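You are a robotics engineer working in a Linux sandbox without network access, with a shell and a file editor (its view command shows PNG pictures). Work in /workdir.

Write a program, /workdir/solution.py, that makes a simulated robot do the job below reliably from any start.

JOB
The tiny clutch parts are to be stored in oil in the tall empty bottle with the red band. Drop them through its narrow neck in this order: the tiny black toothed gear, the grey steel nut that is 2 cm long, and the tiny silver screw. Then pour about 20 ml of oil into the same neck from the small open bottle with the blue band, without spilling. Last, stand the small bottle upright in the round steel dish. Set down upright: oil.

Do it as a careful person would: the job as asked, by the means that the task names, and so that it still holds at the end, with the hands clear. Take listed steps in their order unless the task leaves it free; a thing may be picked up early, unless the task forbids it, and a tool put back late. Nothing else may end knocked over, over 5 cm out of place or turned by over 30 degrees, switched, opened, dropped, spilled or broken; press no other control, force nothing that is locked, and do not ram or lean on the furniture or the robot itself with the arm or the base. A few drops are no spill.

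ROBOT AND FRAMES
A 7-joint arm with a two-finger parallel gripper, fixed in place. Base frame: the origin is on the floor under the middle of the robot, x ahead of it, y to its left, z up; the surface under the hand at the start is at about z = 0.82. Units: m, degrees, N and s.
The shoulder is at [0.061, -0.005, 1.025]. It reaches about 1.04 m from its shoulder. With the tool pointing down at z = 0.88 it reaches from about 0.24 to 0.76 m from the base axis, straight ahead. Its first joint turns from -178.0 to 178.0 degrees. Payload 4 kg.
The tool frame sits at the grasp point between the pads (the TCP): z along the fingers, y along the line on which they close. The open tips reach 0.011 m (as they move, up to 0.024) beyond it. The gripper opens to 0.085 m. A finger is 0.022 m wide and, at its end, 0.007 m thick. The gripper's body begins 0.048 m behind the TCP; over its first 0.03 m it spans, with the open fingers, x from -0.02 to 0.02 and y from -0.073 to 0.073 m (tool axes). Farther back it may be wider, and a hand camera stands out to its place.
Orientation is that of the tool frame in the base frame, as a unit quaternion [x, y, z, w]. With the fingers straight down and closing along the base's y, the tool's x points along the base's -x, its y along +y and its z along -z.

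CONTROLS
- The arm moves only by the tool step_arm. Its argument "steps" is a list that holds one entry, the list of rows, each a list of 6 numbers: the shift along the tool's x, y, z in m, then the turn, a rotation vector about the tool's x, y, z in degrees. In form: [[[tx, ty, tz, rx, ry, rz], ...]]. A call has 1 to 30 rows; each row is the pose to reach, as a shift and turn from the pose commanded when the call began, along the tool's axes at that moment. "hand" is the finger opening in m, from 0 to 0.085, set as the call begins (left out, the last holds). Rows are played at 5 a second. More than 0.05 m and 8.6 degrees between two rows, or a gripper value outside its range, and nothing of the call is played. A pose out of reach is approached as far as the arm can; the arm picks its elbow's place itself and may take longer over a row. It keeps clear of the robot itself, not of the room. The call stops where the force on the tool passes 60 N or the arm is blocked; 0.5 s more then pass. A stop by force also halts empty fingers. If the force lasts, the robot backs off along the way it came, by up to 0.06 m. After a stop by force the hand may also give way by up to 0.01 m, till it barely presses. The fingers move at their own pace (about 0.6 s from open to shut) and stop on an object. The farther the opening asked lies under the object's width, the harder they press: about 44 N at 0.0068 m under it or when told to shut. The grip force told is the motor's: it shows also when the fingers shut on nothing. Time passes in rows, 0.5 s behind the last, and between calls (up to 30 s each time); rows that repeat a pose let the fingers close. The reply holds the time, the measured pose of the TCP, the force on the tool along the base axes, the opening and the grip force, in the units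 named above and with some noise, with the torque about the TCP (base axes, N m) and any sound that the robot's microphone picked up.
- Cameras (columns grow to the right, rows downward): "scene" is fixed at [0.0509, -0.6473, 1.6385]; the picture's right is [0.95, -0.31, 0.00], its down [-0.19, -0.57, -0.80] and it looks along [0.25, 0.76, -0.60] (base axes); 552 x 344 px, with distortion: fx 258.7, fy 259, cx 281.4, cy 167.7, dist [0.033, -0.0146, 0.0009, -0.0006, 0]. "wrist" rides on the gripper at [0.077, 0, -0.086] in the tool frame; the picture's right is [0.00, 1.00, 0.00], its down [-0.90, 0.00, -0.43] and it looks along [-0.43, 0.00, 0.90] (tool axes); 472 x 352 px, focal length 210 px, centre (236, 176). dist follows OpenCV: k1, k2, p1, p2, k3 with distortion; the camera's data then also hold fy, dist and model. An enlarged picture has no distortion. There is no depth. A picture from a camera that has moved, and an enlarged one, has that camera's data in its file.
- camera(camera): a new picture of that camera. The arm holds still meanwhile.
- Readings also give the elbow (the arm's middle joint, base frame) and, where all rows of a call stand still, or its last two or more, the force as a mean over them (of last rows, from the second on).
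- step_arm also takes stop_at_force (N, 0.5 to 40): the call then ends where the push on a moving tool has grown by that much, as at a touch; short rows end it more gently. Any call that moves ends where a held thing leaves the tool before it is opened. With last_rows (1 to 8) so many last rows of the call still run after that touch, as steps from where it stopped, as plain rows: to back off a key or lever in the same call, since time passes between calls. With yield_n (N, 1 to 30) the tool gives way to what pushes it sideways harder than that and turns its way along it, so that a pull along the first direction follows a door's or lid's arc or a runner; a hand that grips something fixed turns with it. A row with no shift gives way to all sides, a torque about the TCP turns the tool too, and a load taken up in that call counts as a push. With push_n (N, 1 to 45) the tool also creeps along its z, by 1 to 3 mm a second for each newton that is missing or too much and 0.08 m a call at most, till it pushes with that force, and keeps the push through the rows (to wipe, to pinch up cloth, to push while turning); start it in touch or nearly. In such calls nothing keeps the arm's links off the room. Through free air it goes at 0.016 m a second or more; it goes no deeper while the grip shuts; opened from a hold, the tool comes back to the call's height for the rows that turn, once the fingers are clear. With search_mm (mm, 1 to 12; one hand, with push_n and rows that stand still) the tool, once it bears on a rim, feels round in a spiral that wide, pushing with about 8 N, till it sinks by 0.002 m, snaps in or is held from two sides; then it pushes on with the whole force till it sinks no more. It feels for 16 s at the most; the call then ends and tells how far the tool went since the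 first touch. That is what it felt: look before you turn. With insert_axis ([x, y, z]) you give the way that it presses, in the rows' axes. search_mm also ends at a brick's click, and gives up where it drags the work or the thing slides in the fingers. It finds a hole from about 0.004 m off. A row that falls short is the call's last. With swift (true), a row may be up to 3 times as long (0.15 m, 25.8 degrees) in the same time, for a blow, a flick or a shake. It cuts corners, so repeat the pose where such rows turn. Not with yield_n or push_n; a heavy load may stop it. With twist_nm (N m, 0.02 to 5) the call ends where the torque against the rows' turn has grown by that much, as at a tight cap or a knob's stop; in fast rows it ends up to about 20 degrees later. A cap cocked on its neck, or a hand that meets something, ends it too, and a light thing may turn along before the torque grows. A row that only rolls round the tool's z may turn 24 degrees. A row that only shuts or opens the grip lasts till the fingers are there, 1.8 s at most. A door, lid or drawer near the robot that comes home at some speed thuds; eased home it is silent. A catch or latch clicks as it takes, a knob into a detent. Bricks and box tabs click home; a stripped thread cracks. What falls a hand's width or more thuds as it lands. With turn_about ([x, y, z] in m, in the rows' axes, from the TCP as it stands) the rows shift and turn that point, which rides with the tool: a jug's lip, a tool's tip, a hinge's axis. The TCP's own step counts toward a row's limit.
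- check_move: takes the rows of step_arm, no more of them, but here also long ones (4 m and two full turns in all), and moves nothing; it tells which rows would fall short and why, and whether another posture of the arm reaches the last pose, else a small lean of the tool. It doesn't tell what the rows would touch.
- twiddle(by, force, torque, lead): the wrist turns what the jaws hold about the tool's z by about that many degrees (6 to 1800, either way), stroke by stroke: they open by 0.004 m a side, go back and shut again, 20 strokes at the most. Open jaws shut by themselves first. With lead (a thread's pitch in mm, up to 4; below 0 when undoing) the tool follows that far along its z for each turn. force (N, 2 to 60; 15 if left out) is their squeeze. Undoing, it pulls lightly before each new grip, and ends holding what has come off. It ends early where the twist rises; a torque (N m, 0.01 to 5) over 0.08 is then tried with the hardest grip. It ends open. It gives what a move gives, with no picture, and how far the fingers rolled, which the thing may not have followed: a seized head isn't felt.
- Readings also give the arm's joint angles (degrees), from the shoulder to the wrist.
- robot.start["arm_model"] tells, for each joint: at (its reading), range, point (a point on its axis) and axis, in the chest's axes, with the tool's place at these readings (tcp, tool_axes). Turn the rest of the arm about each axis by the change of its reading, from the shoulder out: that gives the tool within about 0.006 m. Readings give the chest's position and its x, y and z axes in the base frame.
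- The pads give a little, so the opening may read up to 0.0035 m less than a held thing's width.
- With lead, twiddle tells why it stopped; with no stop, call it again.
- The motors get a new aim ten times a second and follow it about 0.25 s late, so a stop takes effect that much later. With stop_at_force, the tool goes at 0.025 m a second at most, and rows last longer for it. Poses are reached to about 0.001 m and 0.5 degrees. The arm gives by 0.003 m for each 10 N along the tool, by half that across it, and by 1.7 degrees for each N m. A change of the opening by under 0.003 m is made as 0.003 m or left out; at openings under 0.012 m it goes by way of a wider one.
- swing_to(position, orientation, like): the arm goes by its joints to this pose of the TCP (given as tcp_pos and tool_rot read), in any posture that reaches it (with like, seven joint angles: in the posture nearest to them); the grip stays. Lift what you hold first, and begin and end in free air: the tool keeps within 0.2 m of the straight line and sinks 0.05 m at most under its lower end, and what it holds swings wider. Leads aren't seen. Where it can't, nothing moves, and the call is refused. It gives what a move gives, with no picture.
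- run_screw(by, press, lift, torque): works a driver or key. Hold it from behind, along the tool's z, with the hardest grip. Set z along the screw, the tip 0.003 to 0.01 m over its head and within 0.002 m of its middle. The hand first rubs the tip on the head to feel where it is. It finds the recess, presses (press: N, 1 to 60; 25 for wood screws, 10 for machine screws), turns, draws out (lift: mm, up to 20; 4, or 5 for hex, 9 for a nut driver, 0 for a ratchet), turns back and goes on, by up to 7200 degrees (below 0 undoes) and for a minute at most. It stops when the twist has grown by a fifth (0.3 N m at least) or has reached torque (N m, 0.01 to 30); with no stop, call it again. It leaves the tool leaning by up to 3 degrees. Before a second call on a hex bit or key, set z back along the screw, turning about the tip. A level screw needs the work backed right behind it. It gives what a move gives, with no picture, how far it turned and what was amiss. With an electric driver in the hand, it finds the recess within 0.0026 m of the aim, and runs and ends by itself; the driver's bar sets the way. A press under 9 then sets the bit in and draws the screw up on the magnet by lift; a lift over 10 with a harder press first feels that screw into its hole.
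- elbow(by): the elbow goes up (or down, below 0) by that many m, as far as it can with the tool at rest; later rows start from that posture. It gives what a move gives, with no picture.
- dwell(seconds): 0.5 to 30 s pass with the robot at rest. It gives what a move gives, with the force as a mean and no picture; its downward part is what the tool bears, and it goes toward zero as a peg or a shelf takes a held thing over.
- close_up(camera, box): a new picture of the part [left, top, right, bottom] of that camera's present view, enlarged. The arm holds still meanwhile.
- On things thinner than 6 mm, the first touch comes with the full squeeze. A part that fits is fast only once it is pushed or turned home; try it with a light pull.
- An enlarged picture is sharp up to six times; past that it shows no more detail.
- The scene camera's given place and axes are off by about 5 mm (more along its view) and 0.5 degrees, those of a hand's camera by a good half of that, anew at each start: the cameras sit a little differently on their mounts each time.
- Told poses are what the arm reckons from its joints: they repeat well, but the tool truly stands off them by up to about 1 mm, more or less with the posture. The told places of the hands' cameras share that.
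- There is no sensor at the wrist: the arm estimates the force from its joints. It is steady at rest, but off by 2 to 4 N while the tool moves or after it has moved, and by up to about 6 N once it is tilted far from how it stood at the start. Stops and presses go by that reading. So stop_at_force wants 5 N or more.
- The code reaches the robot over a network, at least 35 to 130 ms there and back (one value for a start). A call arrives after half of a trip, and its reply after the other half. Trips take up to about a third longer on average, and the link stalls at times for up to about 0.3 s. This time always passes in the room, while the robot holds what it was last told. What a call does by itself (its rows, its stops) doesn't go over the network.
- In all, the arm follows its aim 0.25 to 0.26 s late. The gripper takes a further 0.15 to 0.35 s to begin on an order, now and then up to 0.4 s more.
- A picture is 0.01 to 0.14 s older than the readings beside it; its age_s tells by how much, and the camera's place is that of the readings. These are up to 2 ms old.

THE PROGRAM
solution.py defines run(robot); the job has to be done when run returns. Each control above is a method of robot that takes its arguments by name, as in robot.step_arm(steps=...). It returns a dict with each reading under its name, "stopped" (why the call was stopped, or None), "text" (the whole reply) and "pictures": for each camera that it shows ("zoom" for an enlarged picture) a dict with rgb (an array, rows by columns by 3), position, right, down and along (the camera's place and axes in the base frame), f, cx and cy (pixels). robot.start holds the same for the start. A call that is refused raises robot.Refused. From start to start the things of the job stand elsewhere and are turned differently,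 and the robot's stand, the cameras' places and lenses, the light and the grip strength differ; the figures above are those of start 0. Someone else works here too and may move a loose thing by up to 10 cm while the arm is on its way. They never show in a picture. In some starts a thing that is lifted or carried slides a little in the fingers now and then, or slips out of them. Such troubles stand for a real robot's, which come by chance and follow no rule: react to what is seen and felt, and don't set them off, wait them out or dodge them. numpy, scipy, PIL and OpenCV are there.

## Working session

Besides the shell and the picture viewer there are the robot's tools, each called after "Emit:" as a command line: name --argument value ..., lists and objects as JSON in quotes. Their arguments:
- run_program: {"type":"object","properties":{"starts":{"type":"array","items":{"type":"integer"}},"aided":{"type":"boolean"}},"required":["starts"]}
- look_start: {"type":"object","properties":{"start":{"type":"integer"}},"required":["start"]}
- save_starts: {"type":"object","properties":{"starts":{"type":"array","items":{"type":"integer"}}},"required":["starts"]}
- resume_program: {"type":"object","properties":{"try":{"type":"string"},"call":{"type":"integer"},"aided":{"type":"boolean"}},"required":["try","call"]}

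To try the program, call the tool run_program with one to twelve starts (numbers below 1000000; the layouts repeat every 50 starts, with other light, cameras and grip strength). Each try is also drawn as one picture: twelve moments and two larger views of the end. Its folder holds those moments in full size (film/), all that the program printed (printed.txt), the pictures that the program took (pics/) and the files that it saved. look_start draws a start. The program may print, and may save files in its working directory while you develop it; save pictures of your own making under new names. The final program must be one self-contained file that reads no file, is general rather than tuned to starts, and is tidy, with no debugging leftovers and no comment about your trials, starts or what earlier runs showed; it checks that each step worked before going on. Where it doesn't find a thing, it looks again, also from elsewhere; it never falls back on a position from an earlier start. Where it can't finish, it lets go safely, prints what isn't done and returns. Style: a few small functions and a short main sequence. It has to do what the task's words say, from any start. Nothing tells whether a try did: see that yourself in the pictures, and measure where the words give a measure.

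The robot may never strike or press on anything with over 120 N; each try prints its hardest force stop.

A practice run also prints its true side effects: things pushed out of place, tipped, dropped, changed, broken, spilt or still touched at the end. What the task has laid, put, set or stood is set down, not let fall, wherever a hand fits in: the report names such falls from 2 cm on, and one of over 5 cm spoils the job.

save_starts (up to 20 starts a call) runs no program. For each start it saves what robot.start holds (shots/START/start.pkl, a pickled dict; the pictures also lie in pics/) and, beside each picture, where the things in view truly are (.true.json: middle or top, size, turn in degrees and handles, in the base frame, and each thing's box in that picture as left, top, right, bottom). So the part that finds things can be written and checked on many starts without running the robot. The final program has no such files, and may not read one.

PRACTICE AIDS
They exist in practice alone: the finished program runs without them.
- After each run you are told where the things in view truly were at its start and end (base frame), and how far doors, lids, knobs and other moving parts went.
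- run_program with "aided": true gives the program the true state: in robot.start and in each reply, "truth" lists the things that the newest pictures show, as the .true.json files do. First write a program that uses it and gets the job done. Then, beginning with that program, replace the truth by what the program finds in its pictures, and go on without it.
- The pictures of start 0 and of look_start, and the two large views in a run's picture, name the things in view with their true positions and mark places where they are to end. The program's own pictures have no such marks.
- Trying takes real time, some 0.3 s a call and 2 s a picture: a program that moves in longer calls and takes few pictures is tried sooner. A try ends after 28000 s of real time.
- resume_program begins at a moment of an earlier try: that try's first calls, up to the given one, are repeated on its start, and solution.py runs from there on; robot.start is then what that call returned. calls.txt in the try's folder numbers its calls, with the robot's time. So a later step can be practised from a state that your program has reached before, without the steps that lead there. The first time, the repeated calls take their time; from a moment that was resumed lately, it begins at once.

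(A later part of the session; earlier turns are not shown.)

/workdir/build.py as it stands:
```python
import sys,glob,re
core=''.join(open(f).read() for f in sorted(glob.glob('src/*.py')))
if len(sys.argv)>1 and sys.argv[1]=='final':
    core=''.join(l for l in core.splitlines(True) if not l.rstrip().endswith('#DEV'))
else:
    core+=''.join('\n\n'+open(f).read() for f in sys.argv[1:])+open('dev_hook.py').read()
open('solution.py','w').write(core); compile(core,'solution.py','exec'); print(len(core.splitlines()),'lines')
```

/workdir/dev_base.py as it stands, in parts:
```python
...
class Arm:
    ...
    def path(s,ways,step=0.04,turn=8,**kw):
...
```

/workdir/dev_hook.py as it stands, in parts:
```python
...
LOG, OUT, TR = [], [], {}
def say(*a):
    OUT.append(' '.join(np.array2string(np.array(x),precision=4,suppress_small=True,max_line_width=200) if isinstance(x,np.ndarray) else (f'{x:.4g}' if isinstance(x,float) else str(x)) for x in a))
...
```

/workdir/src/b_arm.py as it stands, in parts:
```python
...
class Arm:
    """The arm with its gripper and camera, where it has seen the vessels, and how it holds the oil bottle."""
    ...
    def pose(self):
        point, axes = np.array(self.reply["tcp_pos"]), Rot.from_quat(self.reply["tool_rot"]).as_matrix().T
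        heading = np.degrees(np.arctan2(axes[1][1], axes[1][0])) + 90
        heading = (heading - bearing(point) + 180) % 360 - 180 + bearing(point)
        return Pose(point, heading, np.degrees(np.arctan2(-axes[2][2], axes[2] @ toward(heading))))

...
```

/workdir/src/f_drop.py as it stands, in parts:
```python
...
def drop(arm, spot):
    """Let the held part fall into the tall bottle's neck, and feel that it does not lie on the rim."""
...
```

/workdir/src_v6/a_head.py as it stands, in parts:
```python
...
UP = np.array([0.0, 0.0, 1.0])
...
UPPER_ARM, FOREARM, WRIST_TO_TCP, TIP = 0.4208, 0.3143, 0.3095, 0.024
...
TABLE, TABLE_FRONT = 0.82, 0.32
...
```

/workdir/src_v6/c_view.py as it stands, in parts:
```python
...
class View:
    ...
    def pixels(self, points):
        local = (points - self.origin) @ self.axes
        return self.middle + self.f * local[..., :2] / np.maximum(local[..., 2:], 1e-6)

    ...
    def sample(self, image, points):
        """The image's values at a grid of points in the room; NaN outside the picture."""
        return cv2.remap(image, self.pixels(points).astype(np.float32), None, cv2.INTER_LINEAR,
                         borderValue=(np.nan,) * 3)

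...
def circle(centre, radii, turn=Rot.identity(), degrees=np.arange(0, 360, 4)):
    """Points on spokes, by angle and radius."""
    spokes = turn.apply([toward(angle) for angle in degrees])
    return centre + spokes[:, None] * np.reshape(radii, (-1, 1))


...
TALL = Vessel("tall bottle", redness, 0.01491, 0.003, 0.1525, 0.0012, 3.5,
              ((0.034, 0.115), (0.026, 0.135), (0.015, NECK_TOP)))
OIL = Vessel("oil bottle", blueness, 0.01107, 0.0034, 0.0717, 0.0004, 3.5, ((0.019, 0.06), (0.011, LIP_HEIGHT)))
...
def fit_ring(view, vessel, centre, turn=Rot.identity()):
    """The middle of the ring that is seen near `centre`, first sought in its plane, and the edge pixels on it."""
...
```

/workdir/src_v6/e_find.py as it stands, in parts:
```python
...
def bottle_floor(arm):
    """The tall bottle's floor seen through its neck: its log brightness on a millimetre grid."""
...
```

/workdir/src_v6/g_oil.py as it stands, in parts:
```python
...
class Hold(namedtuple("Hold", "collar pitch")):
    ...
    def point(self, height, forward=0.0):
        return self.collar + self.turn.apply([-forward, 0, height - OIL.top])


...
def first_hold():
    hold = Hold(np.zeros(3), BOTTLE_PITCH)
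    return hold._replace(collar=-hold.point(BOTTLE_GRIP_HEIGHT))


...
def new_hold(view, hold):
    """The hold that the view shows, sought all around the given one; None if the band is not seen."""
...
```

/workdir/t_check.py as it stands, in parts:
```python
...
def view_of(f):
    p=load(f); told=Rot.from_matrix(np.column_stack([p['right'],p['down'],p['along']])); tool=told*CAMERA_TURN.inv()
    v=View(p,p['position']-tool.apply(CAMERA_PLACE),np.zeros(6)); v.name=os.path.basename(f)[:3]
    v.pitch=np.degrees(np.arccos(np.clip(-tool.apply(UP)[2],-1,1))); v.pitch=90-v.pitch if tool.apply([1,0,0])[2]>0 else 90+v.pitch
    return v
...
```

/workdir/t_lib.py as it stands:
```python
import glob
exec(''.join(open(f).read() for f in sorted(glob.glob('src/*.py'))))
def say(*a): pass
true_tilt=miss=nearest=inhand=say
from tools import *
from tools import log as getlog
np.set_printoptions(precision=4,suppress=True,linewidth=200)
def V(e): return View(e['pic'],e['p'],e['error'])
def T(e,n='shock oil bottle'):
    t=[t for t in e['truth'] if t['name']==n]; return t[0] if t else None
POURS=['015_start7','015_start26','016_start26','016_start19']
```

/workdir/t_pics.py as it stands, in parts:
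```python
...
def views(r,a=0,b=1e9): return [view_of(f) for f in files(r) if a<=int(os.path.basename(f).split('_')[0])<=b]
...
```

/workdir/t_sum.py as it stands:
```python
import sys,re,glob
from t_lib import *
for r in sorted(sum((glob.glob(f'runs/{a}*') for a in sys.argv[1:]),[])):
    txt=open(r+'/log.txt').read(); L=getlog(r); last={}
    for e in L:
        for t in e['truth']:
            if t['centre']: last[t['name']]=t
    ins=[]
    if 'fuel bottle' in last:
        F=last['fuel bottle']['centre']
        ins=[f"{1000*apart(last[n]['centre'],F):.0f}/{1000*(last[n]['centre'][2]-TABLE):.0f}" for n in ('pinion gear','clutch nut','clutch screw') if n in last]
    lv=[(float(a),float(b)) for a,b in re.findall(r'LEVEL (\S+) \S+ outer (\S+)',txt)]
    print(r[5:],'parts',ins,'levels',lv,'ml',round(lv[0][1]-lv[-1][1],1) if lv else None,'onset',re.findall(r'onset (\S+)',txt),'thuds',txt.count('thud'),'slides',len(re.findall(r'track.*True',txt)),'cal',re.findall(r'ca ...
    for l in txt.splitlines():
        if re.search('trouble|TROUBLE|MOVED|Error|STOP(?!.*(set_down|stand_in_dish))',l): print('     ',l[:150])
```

Emit:
run_program --starts '[302,335,359,361,364,365,368,380,381,382,384,388]' --aided true

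```text
start 302: the program ran to its end; ended at 408 s after 284 calls; force stops 0; side effects: none; picture: runs/057_start302/film.png
truly, at the start (base frame, m): fuel bottle middle [0.506, -0.175, 0.904], turned 87.0 degrees; shock oil bottle middle [0.515, 0.304, 0.864], turned 9.0 degrees; steel parts dish middle [0.577, -0.294, 0.832], turned -14.0 degrees
truly, at the end (base frame, m): fuel bottle middle [0.506, -0.175, 0.904], turned 87.0 degrees; shock oil bottle middle [0.579, -0.293, 0.868], turned 56.0 degrees; steel parts dish middle [0.577, -0.294, 0.832], turned -14.0 degrees; nitro engine middle [0.702, -0.087, 0.865], turned -110.0 degrees; bench scale tare button middle [0.694, -0.42, 0.839], slid to -0.0 (shut 0.0, open 0.002); bench scale middle [0.78, -0.365, 0.829], turned -90.0 degrees; shop rag middle [0.662, -0.567, 0.823], its own corners [[0.558, -0.469, 0.823], [0.563, -0.666, 0.823], [0.761, -0.662, 0.824], [0.756, -0.465, 0.823]], 100% lying open; rear foam wheel middle [0.759, 0.054, 0.85], turned -57.0 degrees; clutch shoe middle [0.667, 0.096, 0.822], turned -51.0 degrees
truly, parts that move: bench scale tare button slides from 0 (shut) to 2 (open) mm: -0 at the start, -0 to -0 on the way, -0 at the end; rear left suspension arm turns from 0 (shut) to 4 (open) degrees: -0 at the start, -0 to -0 on the way, -0 at the end; rear belt pulley turns from 0 (shut) to 360 (open) degrees: 1.9 at the start, 1.9 to 1.9 on the way, 1.9 at the end; front left suspension arm turns from 0 (shut) to 4 (open) degrees: -0 at the start, -0 to -0 on the way, -0 at the end; front belt pulley turns from 0 (shut) to 360 (open) degrees: 1.4 at the start, 1.4 to 1.4 on the way, 1.4 at the end; tank lid turns from 0 (shut) to 85 (open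) degrees: -0 at the start, -0 to -0 on the way, -0 at the end; front right suspension arm turns from 0 (shut) to 4 (open) degrees: -0 at the start, -0 to -0 on the way, -0 at the end; front left tie rod turns from -20 (shut) to 20 (open) degrees: 0 at the start, 0 to 0 on the way, 0 at the end

start 335: the program ran to its end; ended at 452 s after 332 calls; force stops 0; side effects: none; picture: runs/057_start335/film.png
truly, at the start (base frame, m): fuel bottle middle [0.537, 0.168, 0.904], turned 129.0 degrees; shock oil bottle middle [0.358, 0.393, 0.864], turned 16.0 degrees; steel parts dish middle [0.598, -0.287, 0.832], turned 78.0 degrees
truly, at the end (base frame, m): fuel bottle middle [0.537, 0.168, 0.904], turned 129.0 degrees; shock oil bottle middle [0.597, -0.286, 0.868], turned -66.0 degrees; steel parts dish middle [0.598, -0.287, 0.832], turned 78.0 degrees; nitro engine middle [0.752, -0.087, 0.865], turned -110.0 degrees; bench scale tare button middle [0.744, -0.42, 0.839], slid to -0.0 (shut 0.0, open 0.002); bench scale middle [0.83, -0.365, 0.829], turned -90.0 degrees; shop rag middle [0.712, -0.567, 0.823], its own corners [[0.608, -0.469, 0.823], [0.613, -0.666, 0.823], [0.811, -0.662, 0.824], [0.806, -0.465, 0.823]], 100% lying open
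truly, parts that move: rear belt pulley turns from 0 (shut) to 360 (open) degrees: 1.9 at the start, 1.9 to 1.9 on the way, 1.9 at the end; rear left suspension arm turns from 0 (shut) to 4 (open) degrees: -0 at the start, -0 to -0 on the way, -0 at the end; front belt pulley turns from 0 (shut) to 360 (open) degrees: 1.4 at the start, 1.4 to 1.4 on the way, 1.4 at the end; front left tie rod turns from -20 (shut) to 20 (open) degrees: 0 at the start, 0 to 0 on the way, 0 at the end; front left suspension arm turns from 0 (shut) to 4 (open) degrees: -0 at the start, -0 to -0 on the way, -0 at the end; tank lid turns from 0 (shut) to 85 (open) degrees: -0 at the start, -0 to -0 on the way, -0 at the end; bench scale tare button slides from 0 (shut) to 2 (open) mm: -0 at the start, -0 to -0 on the way, -0 at the end; front right suspension arm turns from 0 (shut) to 4 (open) degrees: -0 at the start, -0 to -0 on the way, -0 at the end

start 359: the program ran to its end; ended at 357 s after 273 calls; force stops 0; side effects: none; picture: runs/057_start359/film.png
truly, at the start (base frame, m): fuel bottle middle [0.362, -0.001, 0.904], turned 35.0 degrees; shock oil bottle middle [0.49, 0.172, 0.864], turned -4.0 degrees; steel parts dish middle [0.548, -0.445, 0.832], turned -15.0 degrees
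truly, at the end (base frame, m): fuel bottle middle [0.362, -0.001, 0.904], turned 35.0 degrees; shock oil bottle middle [0.549, -0.441, 0.868], turned -80.0 degrees; steel parts dish middle [0.548, -0.445, 0.832], turned -15.0 degrees; bench scale tare button middle [0.694, -0.52, 0.839], slid to -0.0 (shut 0.0, open 0.002); nitro engine middle [0.702, -0.187, 0.865], turned -110.0 degrees; bench scale middle [0.78, -0.465, 0.829], turned -90.0 degrees; shop rag middle [0.663, -0.667, 0.823], its own corners [[0.558, -0.569, 0.823], [0.563, -0.766, 0.823], [0.761, -0.762, 0.824], [0.757, -0.565, 0.823]], 100% lying open
truly, parts that move: front belt pulley turns from 0 (shut) to 360 (open) degrees: 1.4 at the start, 1.4 to 1.4 on the way, 1.4 at the end; front left suspension arm turns from 0 (shut) to 4 (open) degrees: -0 at the start, -0 to -0 on the way, -0 at the end; tank lid turns from 0 (shut) to 85 (open) degrees: -0 at the start, -0 to -0 on the way, -0 at the end; front right suspension arm turns from 0 (shut) to 4 (open) degrees: -0 at the start, -0 to -0 on the way, -0 at the end; rear belt pulley turns from 0 (shut) to 360 (open) degrees: 1.9 at the start, 1.9 to 1.9 on the way, 1.9 at the end; rear left suspension arm turns from 0 (shut) to 4 (open) degrees: -0 at the start, -0 to -0 on the way, -0 at the end; front left steering knuckle turns from -18 (shut) to 18 (open) degrees: -0 at the start, -0 to -0 on the way, -0 at the end; front left tie rod turns from -20 (shut) to 20 (open) degrees: 0 at the start, 0 to 0 on the way, 0 at the end

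start 361: the program ran to its end; ended at 366 s after 278 calls; force stops 0; side effects: none; picture: runs/057_start361/film.png
truly, at the start (base frame, m): fuel bottle middle [0.488, -0.168, 0.904], turned 96.0 degrees; shock oil bottle middle [0.403, 0.164, 0.864], turned 30.0 degrees; steel parts dish middle [0.519, -0.348, 0.832], turned -153.0 degrees
truly, at the end (base frame, m): fuel bottle middle [0.488, -0.168, 0.904], turned 96.0 degrees; clutch nut middle [0.484, -0.188, 0.834], turned -20.0 degrees; shock oil bottle middle [0.517, -0.348, 0.868], turned 66.0 degrees; steel parts dish middle [0.519, -0.348, 0.832], turned -153.0 degrees; nitro engine middle [0.652, -0.187, 0.865], turned -110.0 degrees; bench scale middle [0.73, -0.465, 0.829], turned -90.0 degrees; clutch shoe middle [0.617, -0.004, 0.822], turned -51.0 degrees; rear foam wheel middle [0.709, -0.046, 0.85], turned -57.0 degrees; thrust ring middle [0.642, -0.016, 0.821], turned -90.0 degrees; clutch shoe middle [0.619, 0.022, 0.822], turned -54.0 degrees; clutch bell middle [0.672, 0.008, 0.833], turned -90.0 degrees; rear left suspension arm middle [0.733, -0.029, 0.839], turned to -0.0 degrees (shut 0.0, open 4.0)
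truly, parts that move: rear belt pulley turns from 0 (shut) to 360 (open) degrees: 1.9 at the start, 1.9 to 1.9 on the way, 1.9 at the end; rear left suspension arm turns from 0 (shut) to 4 (open) degrees: -0 at the start, -0 to -0 on the way, -0 at the end; front belt pulley turns from 0 (shut) to 360 (open) degrees: 1.4 at the start, 1.4 to 1.4 on the way, 1.4 at the end; bench scale tare button slides from 0 (shut) to 2 (open) mm: -0 at the start, -0 to -0 on the way, -0 at the end; front left suspension arm turns from 0 (shut) to 4 (open) degrees: -0 at the start, -0 to -0 on the way, -0 at the end; tank lid turns from 0 (shut) to 85 (open) degrees: -0 at the start, -0 to -0 on the way, -0 at the end; front right suspension arm turns from 0 (shut) to 4 (open) degrees: -0 at the start, -0 to -0 on the way, -0 at the end; brake lever turns from 0 (shut) to 25 (open) degrees: -0 at the start, -0 to -0 on the way, -0 at the end

start 364: the program ran to its end; ended at 381 s after 275 calls; force stops 0; side effects: none; picture: runs/057_start364/film.png
truly, at the start (base frame, m): fuel bottle middle [0.298, -0.006, 0.904], turned 25.0 degrees; shock oil bottle middle [0.465, 0.199, 0.864], turned -163.0 degrees; steel parts dish middle [0.503, -0.384, 0.832], turned 71.0 degrees; nitro engine middle [0.652, -0.187, 0.865], turned -110.0 degrees
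truly, at the end (base frame, m): fuel bottle middle [0.298, -0.006, 0.904], turned 25.0 degrees; shock oil bottle middle [0.502, -0.382, 0.868], turned 129.0 degrees; steel parts dish middle [0.503, -0.384, 0.832], turned 71.0 degrees; nitro engine middle [0.652, -0.187, 0.865], turned -110.0 degrees; bench scale middle [0.73, -0.465, 0.829], turned -90.0 degrees; clutch shoe middle [0.617, -0.004, 0.822], turned -51.0 degrees; shop rag middle [0.612, -0.667, 0.823], its own corners [[0.508, -0.569, 0.823], [0.512, -0.766, 0.823], [0.711, -0.762, 0.824], [0.706, -0.565, 0.823]], 100% lying open; rear foam wheel middle [0.709, -0.046, 0.85], turned -57.0 degrees; thrust ring middle [0.642, -0.016, 0.821], turned -90.0 degrees
truly, parts that move: front belt pulley turns from 0 (shut) to 360 (open) degrees: 1.4 at the start, 1.4 to 1.4 on the way, 1.4 at the end; front left tie rod turns from -20 (shut) to 20 (open) degrees: 0 at the start, 0 to 0 on the way, 0 at the end; front left suspension arm turns from 0 (shut) to 4 (open) degrees: -0 at the start, -0 to -0 on the way, -0 at the end; tank lid turns from 0 (shut) to 85 (open) degrees: -0 at the start, -0 to -0 on the way, -0 at the end; front right suspension arm turns from 0 (shut) to 4 (open) degrees: -0 at the start, -0 to -0 on the way, -0 at the end; front right tie rod turns from -20 (shut) to 20 (open) degrees: 0 at the start, 0 to 0 on the way, 0 at the end; rear belt pulley turns from 0 (shut) to 360 (open) degrees: 1.9 at the start, 1.9 to 1.9 on the way, 1.9 at the end; brake lever turns from 0 (shut) to 25 (open) degrees: -0 at the start, -0 to -0 on the way, -0 at the end

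start 365: the program ran to its end; ended at 337 s after 260 calls; force stops 0; side effects: none; picture: runs/057_start365/film.png
truly, at the start (base frame, m): fuel bottle middle [0.422, 0.015, 0.904], turned 68.0 degrees; shock oil bottle middle [0.312, 0.025, 0.864], turned 154.0 degrees; steel parts dish middle [0.56, -0.209, 0.832], turned -24.0 degrees; front foam wheel middle [0.616, 0.223, 0.85], turned -57.0 degrees; front left suspension arm middle [0.652, 0.239, 0.841], turned to -0.0 degrees (shut 0.0, open 4.0); exhaust coupler middle [0.655, 0.165, 0.833], turned -90.0 degrees; front belt pulley middle [0.671, 0.187, 0.842], turned to 1.4 degrees (shut 0.0, open 360.0); exhaust coupler middle [0.667, 0.15, 0.833], turned -90.0 degrees; exhaust coupler middle [0.681, 0.133, 0.833], turned -90.0 degrees; battery box lid middle [0.718, 0.16, 0.86], turned -57.0 degrees
truly, at the end (base frame, m): fuel bottle middle [0.422, 0.014, 0.904], turned 68.0 degrees; shock oil bottle middle [0.561, -0.208, 0.868], turned 155.0 degrees; steel parts dish middle [0.56, -0.209, 0.832], turned -24.0 degrees; nitro engine middle [0.702, -0.137, 0.865], turned -110.0 degrees; clutch shoe middle [0.667, 0.046, 0.822], turned -51.0 degrees; thrust ring middle [0.692, 0.034, 0.821], turned -90.0 degrees; cup washer middle [0.683, 0.051, 0.821], turned -90.0 degrees; rear foam wheel middle [0.759, 0.004, 0.85], turned -57.0 degrees; clutch shoe middle [0.669, 0.072, 0.822], turned -54.0 degrees; clutch bell middle [0.722, 0.058, 0.833], turned -90.0 degrees; flywheel middle [0.695, 0.096, 0.826], turned -54.0 degrees; bench scale tare button middle [0.694, -0.47, 0.839], slid to -0.0 (shut 0.0, open 0.002); rear belt pulley middle [0.767, 0.057, 0.852], turned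 to 1.9 degrees (shut 0.0, open 360.0); bench scale middle [0.78, -0.415, 0.829], turned -90.0 degrees
truly, parts that move: front left suspension arm turns from 0 (shut) to 4 (open) degrees: -0 at the start, -0 to -0 on the way, -0 at the end; front belt pulley turns from 0 (shut) to 360 (open) degrees: 1.4 at the start, 1.4 to 1.4 on the way, 1.4 at the end; rear belt pulley turns from 0 (shut) to 360 (open) degrees: 1.9 at the start, 1.9 to 1.9 on the way, 1.9 at the end; tank lid turns from 0 (shut) to 85 (open) degrees: -0 at the start, -0 to -0 on the way, -0 at the end; rear left suspension arm turns from 0 (shut) to 4 (open) degrees: -0 at the start, -0 to -0 on the way, -0 at the end; brake lever turns from 0 (shut) to 25 (open) degrees: -0 at the start, -0 to -0 on the way, -0 at the end; bench scale tare button slides from 0 (shut) to 2 (open) mm: -0 at the start, -0 to -0 on the way, -0 at the end; front left steering knuckle turns from -18 (shut) to 18 (open) degrees: -0 at the start, -0 to -0 on the way, -0 at the end

start 368: the program ran to its end; ended at 361 s after 261 calls; force stops 0; side effects: none; picture: runs/057_start368/film.png
truly, at the start (base frame, m): fuel bottle middle [0.436, -0.22, 0.904], turned 96.0 degrees; shock oil bottle middle [0.446, 0.184, 0.864], turned 118.0 degrees; steel parts dish middle [0.548, -0.158, 0.832], turned -85.0 degrees
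truly, at the end (base frame, m): fuel bottle middle [0.436, -0.22, 0.904], turned 96.0 degrees; shock oil bottle middle [0.547, -0.159, 0.868], turned -35.0 degrees; steel parts dish middle [0.548, -0.158, 0.832], turned -85.0 degrees; nitro engine middle [0.702, -0.137, 0.865], turned -110.0 degrees; clutch shoe middle [0.667, 0.046, 0.822], turned -51.0 degrees; thrust ring middle [0.692, 0.034, 0.821], turned -90.0 degrees; cup washer middle [0.683, 0.051, 0.821], turned -90.0 degrees; clutch shoe middle [0.669, 0.072, 0.822], turned -54.0 degrees; rear foam wheel middle [0.759, 0.004, 0.85], turned -57.0 degrees; clutch bell middle [0.722, 0.058, 0.833], turned -90.0 degrees; flywheel middle [0.695, 0.096, 0.826], turned -54.0 degrees; exhaust coupler middle [0.681, 0.133, 0.833], turned -90.0 degrees; rear belt pulley middle [0.767, 0.057, 0.852], turned to 1.9 degrees (shut 0.0, open 360.0); rear left suspension arm middle [0.783, 0.021, 0.839], turned to -0.0 degrees (shut 0.0, open 4.0); exhaust coupler middle [0.667, 0.15, 0.833], turned -90.0 degrees; exhaust coupler middle [0.655, 0.165, 0.833], turned -90.0 degrees
truly, parts that move: rear belt pulley turns from 0 (shut) to 360 (open) degrees: 1.9 at the start, 1.9 to 1.9 on the way, 1.9 at the end; rear left suspension arm turns from 0 (shut) to 4 (open) degrees: -0 at the start, -0 to -0 on the way, -0 at the end; front left suspension arm turns from 0 (shut) to 4 (open) degrees: -0 at the start, -0 to -0 on the way, -0 at the end; tank lid turns from 0 (shut) to 85 (open) degrees: -0 at the start, -0 to -0 on the way, -0 at the end; front belt pulley turns from 0 (shut) to 360 (open) degrees: 1.4 at the start, 1.4 to 1.4 on the way, 1.4 at the end; front left tie rod turns from -20 (shut) to 20 (open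) degrees: 0 at the start, 0 to 0 on the way, 0 at the end; front right suspension arm turns from 0 (shut) to 4 (open) degrees: -0 at the start, -0 to -0 on the way, -0 at the end; front left steering knuckle turns from -18 (shut) to 18 (open) degrees: -0 at the start, -0 to -0 on the way, -0 at the end

start 380: the program ran to its end; ended at 354 s after 266 calls; force stops 0; side effects: none; picture: runs/057_start380/film.png
truly, at the start (base frame, m): fuel bottle middle [0.413, -0.155, 0.904], turned -60.0 degrees; shock oil bottle middle [0.369, 0.178, 0.864], turned 173.0 degrees; steel parts dish middle [0.551, -0.12, 0.832], turned 172.0 degrees
truly, at the end (base frame, m): fuel bottle middle [0.413, -0.155, 0.904], turned -60.0 degrees; clutch nut middle [0.427, -0.15, 0.828], turned -43.0 degrees; shock oil bottle middle [0.549, -0.122, 0.868], turned 8.0 degrees; steel parts dish middle [0.551, -0.12, 0.832], turned 172.0 degrees; nitro engine middle [0.702, -0.087, 0.865], turned -110.0 degrees; clutch shoe middle [0.667, 0.096, 0.822], turned -51.0 degrees; cup washer middle [0.683, 0.101, 0.821], turned -90.0 degrees; clutch shoe middle [0.669, 0.122, 0.822], turned -54.0 degrees; rear foam wheel middle [0.759, 0.054, 0.85], turned -57.0 degrees; clutch bell middle [0.722, 0.108, 0.833], turned -90.0 degrees; flywheel middle [0.695, 0.146, 0.826], turned -54.0 degrees; rear belt pulley middle [0.767, 0.107, 0.852], turned to 1.9 degrees (shut 0.0, open 360.0); rear left suspension arm middle [0.783, 0.071, 0.839], turned to -0.0 degrees (shut 0.0, open 4.0); exhaust coupler middle [0.681, 0.183, 0.833], turned -90.0 degrees; bench scale tare button middle [0.694, -0.42, 0.839], slid to -0.0 (shut 0.0, open 0.002); battery box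 lid middle [0.718, 0.21, 0.86], turned -57.0 degrees
truly, parts that move: bench scale tare button slides from 0 (shut) to 2 (open) mm: -0 at the start, -0 to -0 on the way, -0 at the end; rear belt pulley turns from 0 (shut) to 360 (open) degrees: 1.9 at the start, 1.9 to 1.9 on the way, 1.9 at the end; rear left suspension arm turns from 0 (shut) to 4 (open) degrees: -0 at the start, -0 to -0 on the way, -0 at the end; front left suspension arm turns from 0 (shut) to 4 (open) degrees: -0 at the start, -0 to -0 on the way, -0 at the end; front belt pulley turns from 0 (shut) to 360 (open) degrees: 1.4 at the start, 1.4 to 1.4 on the way, 1.4 at the end; tank lid turns from 0 (shut) to 85 (open) degrees: -0 at the start, -0 to -0 on the way, -0 at the end; front left steering knuckle turns from -18 (shut) to 18 (open) degrees: -0 at the start, -0 to -0 on the way, -0 at the end; front left tie rod turns from -20 (shut) to 20 (open) degrees: 0 at the start, 0 to 0 on the way, 0 at the end

start 381: the program ran to its end; ended at 423 s after 312 calls; force stops 0; side effects: none; picture: runs/057_start381/film.png
truly, at the start (base frame, m): fuel bottle middle [0.38, -0.154, 0.904], turned -176.0 degrees; shock oil bottle middle [0.494, 0.203, 0.864], turned -169.0 degrees; steel parts dish middle [0.553, -0.333, 0.832], turned 58.0 degrees
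truly, at the end (base frame, m): fuel bottle middle [0.38, -0.153, 0.904], turned -176.0 degrees; shock oil bottle middle [0.552, -0.332, 0.868], turned 136.0 degrees; steel parts dish middle [0.553, -0.333, 0.832], turned 58.0 degrees; nitro engine middle [0.702, -0.137, 0.865], turned -110.0 degrees; bench scale middle [0.78, -0.415, 0.829], turned -90.0 degrees; clutch shoe middle [0.667, 0.046, 0.822], turned -51.0 degrees; rear foam wheel middle [0.759, 0.004, 0.85], turned -57.0 degrees
truly, parts that move: front belt pulley turns from 0 (shut) to 360 (open) degrees: 1.4 at the start, 1.4 to 1.4 on the way, 1.4 at the end; rear belt pulley turns from 0 (shut) to 360 (open) degrees: 1.9 at the start, 1.9 to 1.9 on the way, 1.9 at the end; front left suspension arm turns from 0 (shut) to 4 (open) degrees: -0 at the start, -0 to -0 on the way, -0 at the end; tank lid turns from 0 (shut) to 85 (open) degrees: -0 at the start, -0 to -0 on the way, -0 at the end; rear left suspension arm turns from 0 (shut) to 4 (open) degrees: -0 at the start, -0 to -0 on the way, -0 at the end; brake lever turns from 0 (shut) to 25 (open) degrees: -0 at the start, -0 to -0 on the way, -0 at the end; bench scale tare button slides from 0 (shut) to 2 (open) mm: -0 at the start, -0 to -0 on the way, -0 at the end; front left steering knuckle turns from -18 (shut) to 18 (open) degrees: -0 at the start, -0 to -0 on the way, -0 at the end

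start 382: the program ran to its end; ended at 368 s after 269 calls; force stops 0; side effects: none; picture: runs/057_start382/film.png
truly, at the start (base frame, m): fuel bottle middle [0.351, 0.148, 0.904], turned 94.0 degrees; shock oil bottle middle [0.365, 0.337, 0.864], turned -60.0 degrees; steel parts dish middle [0.545, -0.183, 0.832], turned -56.0 degrees; front foam wheel middle [0.616, 0.273, 0.85], turned -57.0 degrees
truly, at the end (base frame, m): fuel bottle middle [0.351, 0.148, 0.904], turned 94.0 degrees; shock oil bottle middle [0.544, -0.183, 0.868], turned -128.0 degrees; steel parts dish middle [0.545, -0.183, 0.832], turned -56.0 degrees; nitro engine middle [0.702, -0.087, 0.865], turned -110.0 degrees; clutch shoe middle [0.667, 0.096, 0.822], turned -51.0 degrees; bench scale tare button middle [0.694, -0.42, 0.839], slid to -0.0 (shut 0.0, open 0.002); rear foam wheel middle [0.759, 0.054, 0.85], turned -57.0 degrees; clutch bell middle [0.722, 0.108, 0.833], turned -90.0 degrees; bench scale middle [0.78, -0.365, 0.829], turned -90.0 degrees; rear belt pulley middle [0.767, 0.107, 0.852], turned to 1.9 degrees (shut 0.0, open 360.0)
truly, parts that move: front belt pulley turns from 0 (shut) to 360 (open) degrees: 1.4 at the start, 1.4 to 1.4 on the way, 1.4 at the end; front left suspension arm turns from 0 (shut) to 4 (open) degrees: -0 at the start, -0 to -0 on the way, -0 at the end; rear belt pulley turns from 0 (shut) to 360 (open) degrees: 1.9 at the start, 1.9 to 1.9 on the way, 1.9 at the end; rear left suspension arm turns from 0 (shut) to 4 (open) degrees: -0 at the start, -0 to -0 on the way, -0 at the end; bench scale tare button slides from 0 (shut) to 2 (open) mm: -0 at the start, -0 to -0 on the way, -0 at the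 end; tank lid turns from 0 (shut) to 85 (open) degrees: -0 at the start, -0 to -0 on the way, -0 at the end; front left steering knuckle turns from -18 (shut) to 18 (open) degrees: -0 at the start, -0 to -0 on the way, -0 at the end; front left tie rod turns from -20 (shut) to 20 (open) degrees: 0 at the start, 0 to 0 on the way, 0 at the end

start 384: the program ran to its end; ended at 389 s after 293 calls; force stops 0; side effects: none; picture: runs/057_start384/film.png
truly, at the start (base frame, m): fuel bottle middle [0.468, 0.123, 0.904], turned -155.0 degrees; shock oil bottle middle [0.295, 0.178, 0.864], turned 98.0 degrees; steel parts dish middle [0.581, -0.247, 0.832], turned -93.0 degrees
truly, at the end (base frame, m): fuel bottle middle [0.468, 0.123, 0.904], turned -155.0 degrees; shock oil bottle middle [0.581, -0.248, 0.868], turned 15.0 degrees; steel parts dish middle [0.581, -0.247, 0.832], turned -93.0 degrees; nitro engine middle [0.702, -0.087, 0.865], turned -110.0 degrees; bench scale middle [0.78, -0.365, 0.829], turned -90.0 degrees; clutch shoe middle [0.667, 0.096, 0.822], turned -51.0 degrees; shop rag middle [0.662, -0.567, 0.823], its own corners [[0.558, -0.469, 0.823], [0.563, -0.666, 0.823], [0.761, -0.662, 0.824], [0.756, -0.465, 0.823]], 100% lying open
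truly, parts that move: front belt pulley turns from 0 (shut) to 360 (open) degrees: 1.4 at the start, 1.4 to 1.4 on the way, 1.4 at the end; front left suspension arm turns from 0 (shut) to 4 (open) degrees: -0 at the start, -0 to -0 on the way, -0 at the end; rear belt pulley turns from 0 (shut) to 360 (open) degrees: 1.9 at the start, 1.9 to 1.9 on the way, 1.9 at the end; tank lid turns from 0 (shut) to 85 (open) degrees: -0 at the start, -0 to -0 on the way, -0 at the end; rear left suspension arm turns from 0 (shut) to 4 (open) degrees: -0 at the start, -0 to -0 on the way, -0 at the end; bench scale tare button slides from 0 (shut) to 2 (open) mm: -0 at the start, -0 to -0 on the way, -0 at the end; front left steering knuckle turns from -18 (shut) to 18 (open) degrees: -0 at the start, -0 to -0 on the way, -0 at the end; front left tie rod turns from -20 (shut) to 20 (open) degrees: 0 at the start, 0 to 0 on the way, 0 at the end

start 388: the program ran to its end; ended at 374 s after 283 calls; force stops 0; side effects: none; picture: runs/057_start388/film.png
truly, at the start (base frame, m): fuel bottle middle [0.381, 0.094, 0.904], turned -147.0 degrees; shock oil bottle middle [0.47, 0.279, 0.864], turned -57.0 degrees; steel parts dish middle [0.619, -0.251, 0.832], turned 84.0 degrees
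truly, at the end (base frame, m): fuel bottle middle [0.381, 0.095, 0.904], turned -147.0 degrees; shock oil bottle middle [0.62, -0.252, 0.868], turned -121.0 degrees; steel parts dish middle [0.619, -0.251, 0.832], turned 84.0 degrees; nitro engine middle [0.702, -0.137, 0.865], turned -110.0 degrees; rear foam wheel middle [0.759, 0.004, 0.85], turned -57.0 degrees; clutch shoe middle [0.667, 0.046, 0.822], turned -51.0 degrees; thrust ring middle [0.692, 0.034, 0.821], turned -90.0 degrees; bench scale middle [0.78, -0.415, 0.829], turned -90.0 degrees; cup washer middle [0.683, 0.051, 0.821], turned -90.0 degrees; clutch shoe middle [0.669, 0.073, 0.822], turned -54.0 degrees; clutch bell middle [0.722, 0.058, 0.833], turned -90.0 degrees; rear left suspension arm middle [0.783, 0.021, 0.839], turned to -0.0 degrees (shut 0.0, open 4.0); flywheel middle [0.695, 0.097, 0.826], turned -54.0 degrees; exhaust pipe middle [0.895, -0.161, 0.833], turned -84.0 degrees; sanding arm middle [0.94, -0.343, 0.903], turned to -0.0 degrees (shut 0.0, open 18.0); exhaust coupler middle [0.681, 0.133, 0.833], turned -90.0 degrees
truly, parts that move: front belt pulley turns from 0 (shut) to 360 (open) degrees: 1.4 at the start, 1.4 to 1.4 on the way, 1.4 at the end; front left suspension arm turns from 0 (shut) to 4 (open) degrees: -0 at the start, -0 to -0 on the way, -0 at the end; tank lid turns from 0 (shut) to 85 (open) degrees: -0 at the start, -0 to -0 on the way, -0 at the end; rear left suspension arm turns from 0 (shut) to 4 (open) degrees: -0 at the start, -0 to -0 on the way, -0 at the end; brake lever turns from 0 (shut) to 25 (open) degrees: -0 at the start, -0 to -0 on the way, -0 at the end; rear belt pulley turns from 0 (shut) to 360 (open) degrees: 1.9 at the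 start, 1.9 to 1.9 on the way, 1.9 at the end; front right suspension arm turns from 0 (shut) to 4 (open) degrees: -0 at the start, -0 to -0 on the way, -0 at the end; bench scale tare button slides from 0 (shut) to 2 (open) mm: -0 at the start, -0 to -0 on the way, -0 at the end
```

```bash
cd /workdir && python t_sum.py 057 | sed 's/levels \[\] ml None//' | cut -c1-170; grep -h "gripped screw" runs/057*/log.txt | awk '{print $3, $4}' | tr '\n' ';'; python t_check.py 054 057 | awk '{printf "%s %s; ", $1, $NF}'
```

```text
057_start302 parts ['1/8', '13/14', '1/15']  onset ['78'] thuds 3 slides 0 cal ['0.144 6'] end 284 407.7
057_start335 parts ['0/8', '18/8', '16/6']  onset ['83'] thuds 3 slides 0 cal ['0.09406 6'] end 332 451.7
057_start359 parts ['1/8', '18/8', '15/6']  onset ['77'] thuds 3 slides 0 cal ['0.1135 6'] end 273 357.1
057_start361 parts ['3/8', '20/14', '25/6']  onset ['82'] thuds 3 slides 0 cal ['0.1357 6'] end 278 365.9
        MOVED 112 pinion gear [0.489, -0.168, 0.828] [0.489, -0.165, 0.828]
        MOVED 147 pinion gear [0.489, -0.165, 0.828] [0.485, -0.167, 0.828]
057_start364 parts ['1/8', '1/23', '13/6']  onset ['83'] thuds 3 slides 3 cal ['0.1405 6'] end 275 380.9
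        STOP 132 play<pick<bring_over_neck<store_part stopped in row 22: the force on the tool changed by as much as was ask [0.5309, 0.0662, 0.8446]
057_start365 parts ['3/8', '15/8', '3/15']  onset ['77'] thuds 3 slides 0 cal ['0.1299 6'] end 260 336.8
057_start368 parts ['23/8', '0/14', '24/8']  onset ['77'] thuds 3 slides 0 cal ['0.1546 6'] end 261 361
057_start380 parts ['0/8', '15/8', '23/6']  onset ['80'] thuds 3 slides 0 cal ['0.1145 6'] end 266 354.1
057_start381 parts ['22/8', '5/8', '25/6']  onset ['80'] thuds 3 slides 4 cal ['0.1999 6'] end 312 422.7
        MOVED 112 pinion gear [0.38, -0.154, 0.828] [0.397, -0.162, 0.828]
        MOVED 145 pinion gear [0.397, -0.162, 0.828] [0.4, -0.161, 0.828]
      TROUBLE the oil bottle does not stay in the hand as it was taken
        STOP 166 play<let_go<attempt stopped in row 6: the force on the tool changed by as much as was aske [0.4949, 0.2058, 0.8729]
      TROUBLE the oil bottle does not stay in the hand as it was taken
        STOP 186 play<let_go<attempt stopped in row 6: the force on the tool changed by as much as was aske [0.4954, 0.2019, 0.865]
057_start382 parts ['0/8', '0/23', '9/6']  onset ['76'] thuds 3 slides 0 cal ['0.1099 6'] end 269 367.6
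057_start384 parts ['1/8', '2/23', '15/8']  onset ['76'] thuds 3 slides 2 cal ['0.08904 6'] end 293 389.1
        trouble the screw was not caught
        MOVED 147 clutch screw [0.58, 0.166, 0.822] [0.597, 0.167, 0.822]
057_start388 parts ['3/8', '20/8', '13/6']  onset ['84'] thuds 3 slides 0 cal ['0.09636 6'] end 283 374.2
        MOVED 114 pinion gear [0.38, 0.093, 0.828] [0.379, 0.096, 0.828]
0.0049 33.4;0.0048 31;0.0056 25.1;0.0056 40.9;0.0049 38.3;0.0049 26;0.0056 31.5;0.0049 34.9;0.0047 32;0.0049 29.8;0 24.1;0.0055 27.9;0.0057 27.1;054_start302 None; 054_start305 19.2; 054_start308 18.1; 054_start319 17.5; 054_start321 20.2; 054_start322 15.1; 054_start324 21.5; 054_start327 21.0; 054_start328 23.1; 054_start335 None; 054_start336 20.1; 054_start340 23.9; 057_start302 20.0; 057_start335 20.7; 057_start359 22.7; 057_start361 22.9; 057_start364 20.4; 057_start365 19.1; 057_start368 20.0; 057_start380 20.7; 057_start381 21.8; 057_start382 19.9; 057_start384 22.7; 057_start388 19.4; mean 1.9823893205897847; 
```

```bash
cd /workdir; python t_check.py 054_start322 054_start319 054_start340 054_start328 | sed 's/np.float64//g'; cat > t_pourlog.py <<'E'
"""Replay the hold tracking on a try's pour pictures."""
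from t_check import *
r='runs/'+sys.argv[1]
V_=[view_of(f) for f in sorted(glob.glob(r+'/pics/*_zoom.png'),key=lambda f:int(os.path.basename(f).split('_')[0]))]
first=next(i for i,v in enumerate(V_) if 17<v.pitch<45 and 505<v.f<540); hold=first_hold(); out=[]
for v in V_[first:]:
    if not 505<v.f<540: continue
    top=v.tcp+v.tool.apply(hold.collar); c,e=fit_ring(v,OIL,top,v.tool*hold.turn); slid=len(e)<=40 or np.linalg.norm(c-top)>0.0012
    if slid: hold=new_hold(v,hold) or hold
    band=circle(v.tcp+v.tool.apply(hold.collar),OIL.radius-np.array([0.0012,0.0016,0.002]),v.tool*hold.turn,range(170,191,2)); _,g,b=v.sample(v.rgb,band).mean((0,1))
    out.append(f"{v.name}:{v.pitch-hold.pitch:.0f}/{b/g:.2f}"+(f" SLID {(1000*hold.collar).round(1)} {hold.pitch}" if slid else ''))
print(' '.join(out))
E
for s in 322 319 340; do python t_pourlog.py 054_start$s; done
```

```text
054_start319 before [((45.5), 0.042), ((46.0), 0.044), ((45.3), 0.034), ((45.0), 0.04)] after [((27.8), 0.048), ((28.3), 0.048)] ML 17.5
054_start322 before [((41.0), 0.041), ((40.5), 0.038), ((40.3), 0.039), ((40.8), 0.04)] after [((13.0), 0.024), ((25.5), 0.037)] ML 15.1
054_start328 before [((43.5), 0.041), ((44.0), 0.042), ((43.5), 0.041), ((43.0), 0.04)] after [((22.3), 0.046), ((20.3), 0.047)] ML 23.1
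054_start340 before [((42.8), 0.04), ((43.0), 0.04), ((42.5), 0.041), ((42.8), 0.04)] after [((18.8), 0.046), ((19.3), 0.046)] ML 23.9
mean 19.887562499999998 sd 3.7070218604991725
207:0/1.61 SLID [ 36.1   2.3 -33.2] 40.0 209:-0/1.62 211:-0/1.58 SLID [ 33.5   2.4 -33.8] 40.0 215:-0/1.56 217:-0/1.57 219:19/1.60 222:39/1.51 225:52/1.44 228:61/1.40 230:63/1.40 232:64/1.39 234:64/1.39 236:66/1.38 239:66/1.37 241:68/1.37 243:68/1.37 245:69/1.36 247:71/1.36 249:71/1.35 251:73/1.34 253:73/1.35 255:74/1.34 257:75/1.34 259:77/1.34 261:77/1.34 263:79/1.34 265:80/1.34 267:81/1.26 269:82/1.02 272:83/0.54 274:83/0.56 276:84/0.51 278:85/0.48 280:86/0.48 282:88/0.46 284:89/0.40 286:90/0.50 288:91/0.50 290:91/0.44 292:93/0.52 294:94/0.58 296:94/0.54 298:94/0.69 300:95/0.57 302:95/0.66 305:95/0.55 307:95/0.67 309:84/1.26 311:84/1.26 318:-1/1.61 SLID [ 26.5   2.5 -40.3] 40.5 320:-1/1.60
190:0/1.53 SLID [ 30.1   2.5 -23.6] 39.5 192:0/1.33 194:1/1.47 199:1/1.35 SLID [ 25.2   2.7 -23.2] 39.0 201:0/1.24 203:20/1.51 206:40/1.42 209:52/1.32 212:62/1.26 214:63/1.25 216:64/1.25 219:65/1.25 221:66/1.25 223:67/1.24 225:68/1.24 227:69/1.24 229:70/1.24 231:71/1.24 233:72/1.23 235:73/1.22 237:74/1.21 239:75/1.19 241:76/1.18 243:77/1.18 245:78/1.17 248:79/1.06 250:80/0.63 252:81/0.48 254:82/0.51 256:83/0.50 258:84/0.48 260:85/0.53 262:86/0.39 264:87/0.50 266:88/0.41 268:89/0.44 270:90/0.40 272:91/0.43 274:92/0.40 276:92/0.46 279:92/0.52 281:92/0.57 283:92/0.50 285:92/0.60 287:81/1.01 289:81/1.05 296:-2/1.44 SLID [ 19.4   2.7 -25.6] 41.0 298:-0/1.54
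199:-0/1.51 SLID [ 33.1   0.3 -27.4] 40.0 201:-0/1.50 203:0/1.45 208:-0/1.35 210:-0/1.35 212:20/1.48 215:40/1.40 218:52/1.32 221:62/1.25 223:63/1.25 225:64/1.24 227:65/1.24 230:66/1.23 232:67/1.23 234:68/1.22 236:69/1.22 238:70/1.21 240:71/1.20 242:72/1.20 244:73/1.19 246:74/1.19 248:75/1.18 250:76/1.18 252:77/1.18 254:78/1.17 256:79/1.17 258:80/1.17 260:81/1.02 263:82/0.48 265:83/0.44 267:84/0.39 269:85/0.41 271:86/0.40 273:87/0.39 275:88/0.41 277:89/0.43 279:90/0.42 281:91/0.44 283:92/0.40 285:93/0.40 287:94/0.43 289:94/0.39 291:94/0.36 293:94/0.44 295:94/0.49 298:94/0.46 300:84/1.11 302:84/1.12 309:-0/1.46 311:-0/1.55
```

```bash
cd /workdir && python - <<'E'
from t_check import *
from t_pics import views
ims=[]
for r,n in (('054_start322',(217,318,320)),('054_start319',(201,296,298))):
    for k in n:
        v=views(r,k,k)[0]; hold=new_hold(v,first_hold()); c=v.tcp+v.tool.apply(hold.collar); axis=(v.tool*hold.turn).apply(UP)
        im=cv2.resize(v.picture['rgb'],None,fx=2,fy=2,interpolation=cv2.INTER_CUBIC)
        for h,col in ((0.040,(255,0,0)),(0.0255,(0,255,0)),(0.0205,(0,255,255))):
            for p in v.pixels(circle(c-(OIL.top-h)*axis,[0.0178],degrees=np.arange(0,360,12))[:,0]): cv2.circle(im,tuple(int(x) for x in (2*p+0.5).round()),1,col,-1)
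        q=(2*v.pixels(c-0.02*axis)).astype(int); im=np.pad(im,((260,260),(260,260),(0,0)))[q[1]:q[1]+520,q[0]:q[0]+520].copy(); cv2.putText(im,f'{r[-3:]} #{k}',(4,18),0,0.6,(255,255,0),2); ims.append(im)
from PIL import Image
Image.fromarray(np.vstack([np.hstack(ims[:3]),np.hstack(ims[3:])])).save('m.png')
E
```

```text
(no output)
```

View /workdir/m.png

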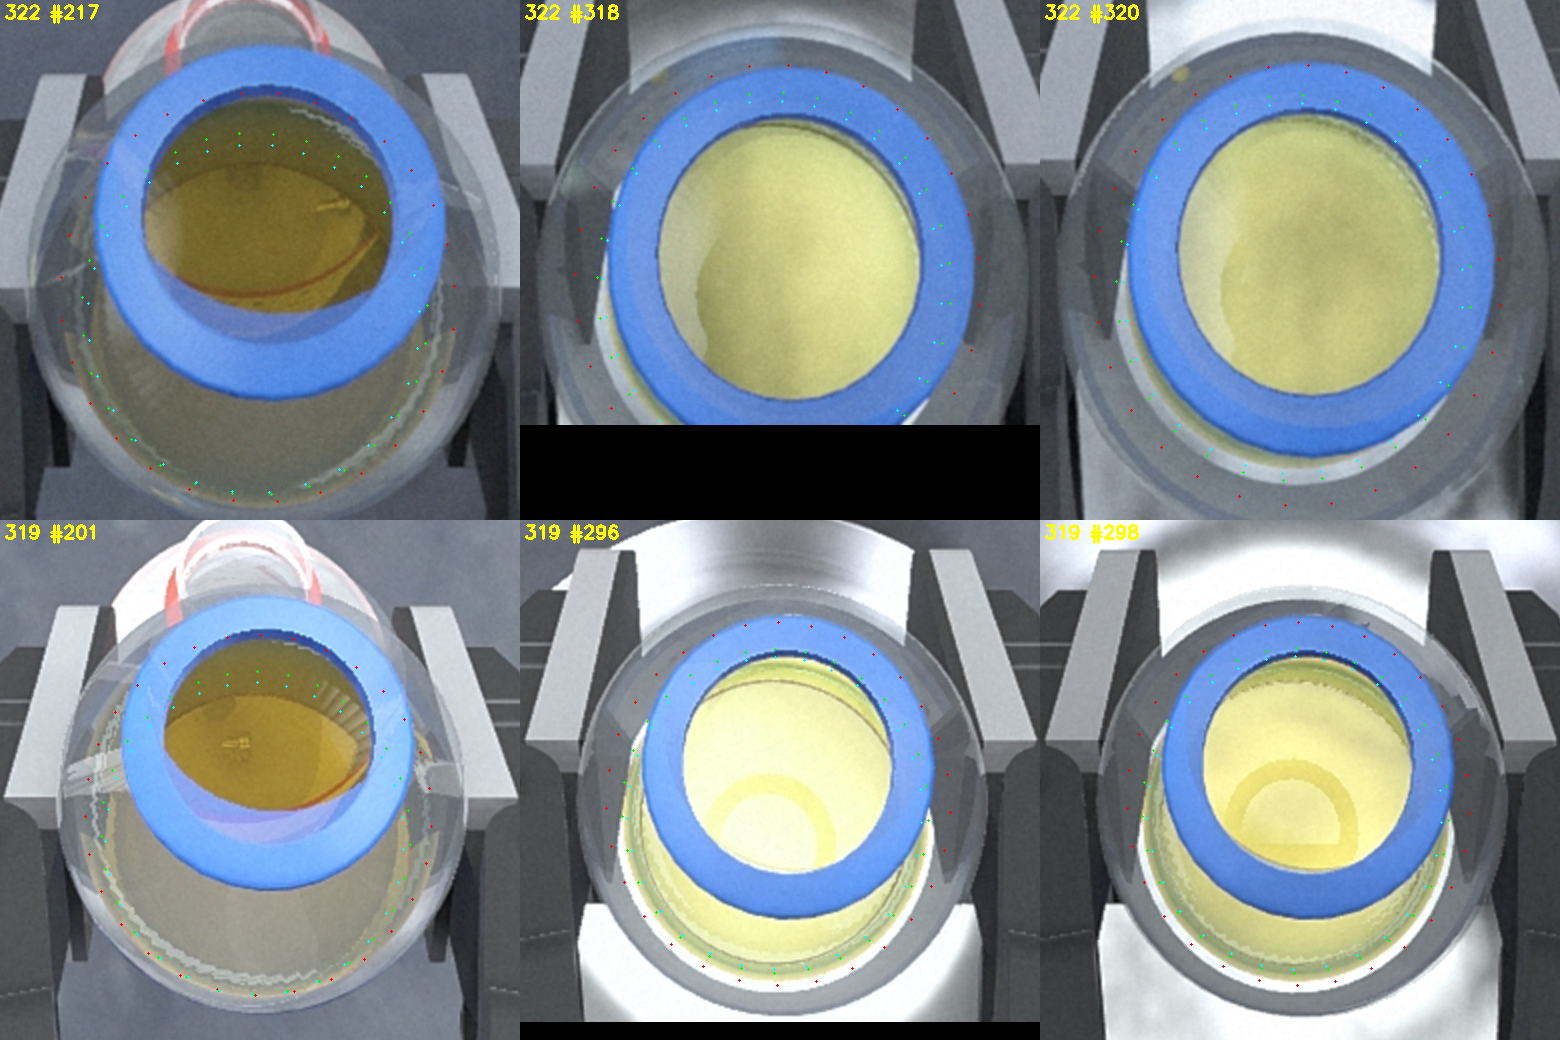

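```bash
cd /workdir && cat > dev_weak.py <<'E'
def dev_main(robot):
    arm = Arm(robot); arm.shut = True
    arm.places[TALL] = np.array([0.506, -0.177, TABLE]) if arm.pose.point[0] < 0.6 else np.array([0.537, 0.168, TABLE])
    say('start', arm.reply['width'], arm.reply['finger_force'])
    drop(arm, np.array([0, 0, TIP]))
    bottle_floor(arm)
    say([(n, TR[n]['centre']) for n in ('fuel bottle', 'clutch screw')])
E
python build.py dev_weak.py
```

```text
1084 lines
```

Emit:
resume_program --try "054_start302" --call 144 --aided true

```text
start 302: the program ran to its end; ended at 277 s after 13 calls; force stops 0; side effects: none; picture: runs/058_start302/film.png
truly, at the start (base frame, m): fuel bottle middle [0.506, -0.175, 0.904], turned 87.0 degrees; shock oil bottle middle [0.515, 0.304, 0.864], turned 9.0 degrees; steel parts dish middle [0.577, -0.294, 0.832], turned -14.0 degrees
truly, at the end (base frame, m): pinion gear middle [0.506, -0.176, 0.828], turned -117.0 degrees; fuel bottle middle [0.506, -0.177, 0.904], turned 87.0 degrees; clutch nut middle [0.499, -0.157, 0.834], turned 119.0 degrees; clutch screw middle [0.509, -0.193, 0.826], turned -128.0 degrees; shock oil bottle middle [0.515, 0.304, 0.864], turned 9.0 degrees; steel parts dish middle [0.577, -0.294, 0.832], turned -14.0 degrees; nitro engine middle [0.702, -0.087, 0.865], turned -110.0 degrees; bench scale tare button middle [0.694, -0.42, 0.839], slid to -0.0 (shut 0.0, open 0.002); rear foam wheel middle [0.759, 0.054, 0.85], turned -57.0 degrees; bench scale middle [0.78, -0.365, 0.829], turned -90.0 degrees
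truly, parts that move: front left axle turns from 0 (shut) to 360 (open) degrees: -1 at the start, -1 to -1 on the way, -1 at the end; front belt pulley turns from 0 (shut) to 360 (open) degrees: 1.4 at the start, 1.4 to 1.4 on the way, 1.4 at the end; front left tie rod turns from -20 (shut) to 20 (open) degrees: 0 at the start, 0 to 0 on the way, 0 at the end; bench scale tare button slides from 0 (shut) to 2 (open) mm: -0 at the start, -0 to -0 on the way, -0 at the end
```

Emit:
resume_program --try "054_start335" --call 188 --aided true

```text
start 335: the program ran to its end; ended at 332 s after 12 calls; force stops 0; side effects: none; picture: runs/059_start335/film.png
truly, at the start (base frame, m): fuel bottle middle [0.537, 0.168, 0.904], turned 129.0 degrees; shock oil bottle middle [0.358, 0.393, 0.864], turned 16.0 degrees; steel parts dish middle [0.598, -0.287, 0.832], turned 78.0 degrees
truly, at the end (base frame, m): pinion gear middle [0.535, 0.167, 0.828], turned -59.0 degrees; fuel bottle middle [0.537, 0.168, 0.904], turned 129.0 degrees; clutch nut middle [0.547, 0.175, 0.834], turned 2.0 degrees; clutch screw middle [0.514, 0.168, 0.826], turned 32.0 degrees; shock oil bottle middle [0.358, 0.393, 0.864], turned 16.0 degrees; steel parts dish middle [0.598, -0.287, 0.832], turned 78.0 degrees; front foam wheel middle [0.666, 0.273, 0.85], turned -57.0 degrees; exhaust coupler middle [0.705, 0.215, 0.833], turned -90.0 degrees; exhaust coupler middle [0.718, 0.2, 0.833], turned -90.0 degrees; clutch shoe middle [0.719, 0.122, 0.822], turned -54.0 degrees; clutch shoe middle [0.717, 0.096, 0.822], turned -51.0 degrees; front belt pulley middle [0.721, 0.237, 0.842], turned to 1.4 degrees (shut 0.0, open 360.0); exhaust coupler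 middle [0.731, 0.183, 0.833], turned -90.0 degrees; front left suspension arm middle [0.702, 0.289, 0.841], turned to -0.0 degrees (shut 0.0, open 4.0); flywheel middle [0.745, 0.146, 0.826], turned -54.0 degrees; battery box lid middle [0.768, 0.21, 0.86], turned -57.0 degrees
truly, parts that move: front belt pulley turns from 0 (shut) to 360 (open) degrees: 1.4 at the start, 1.4 to 1.4 on the way, 1.4 at the end; tank lid turns from 0 (shut) to 85 (open) degrees: -0 at the start, -0 to -0 on the way, -0 at the end; front left suspension arm turns from 0 (shut) to 4 (open) degrees: -0 at the start, -0 to -0 on the way, -0 at the end
```

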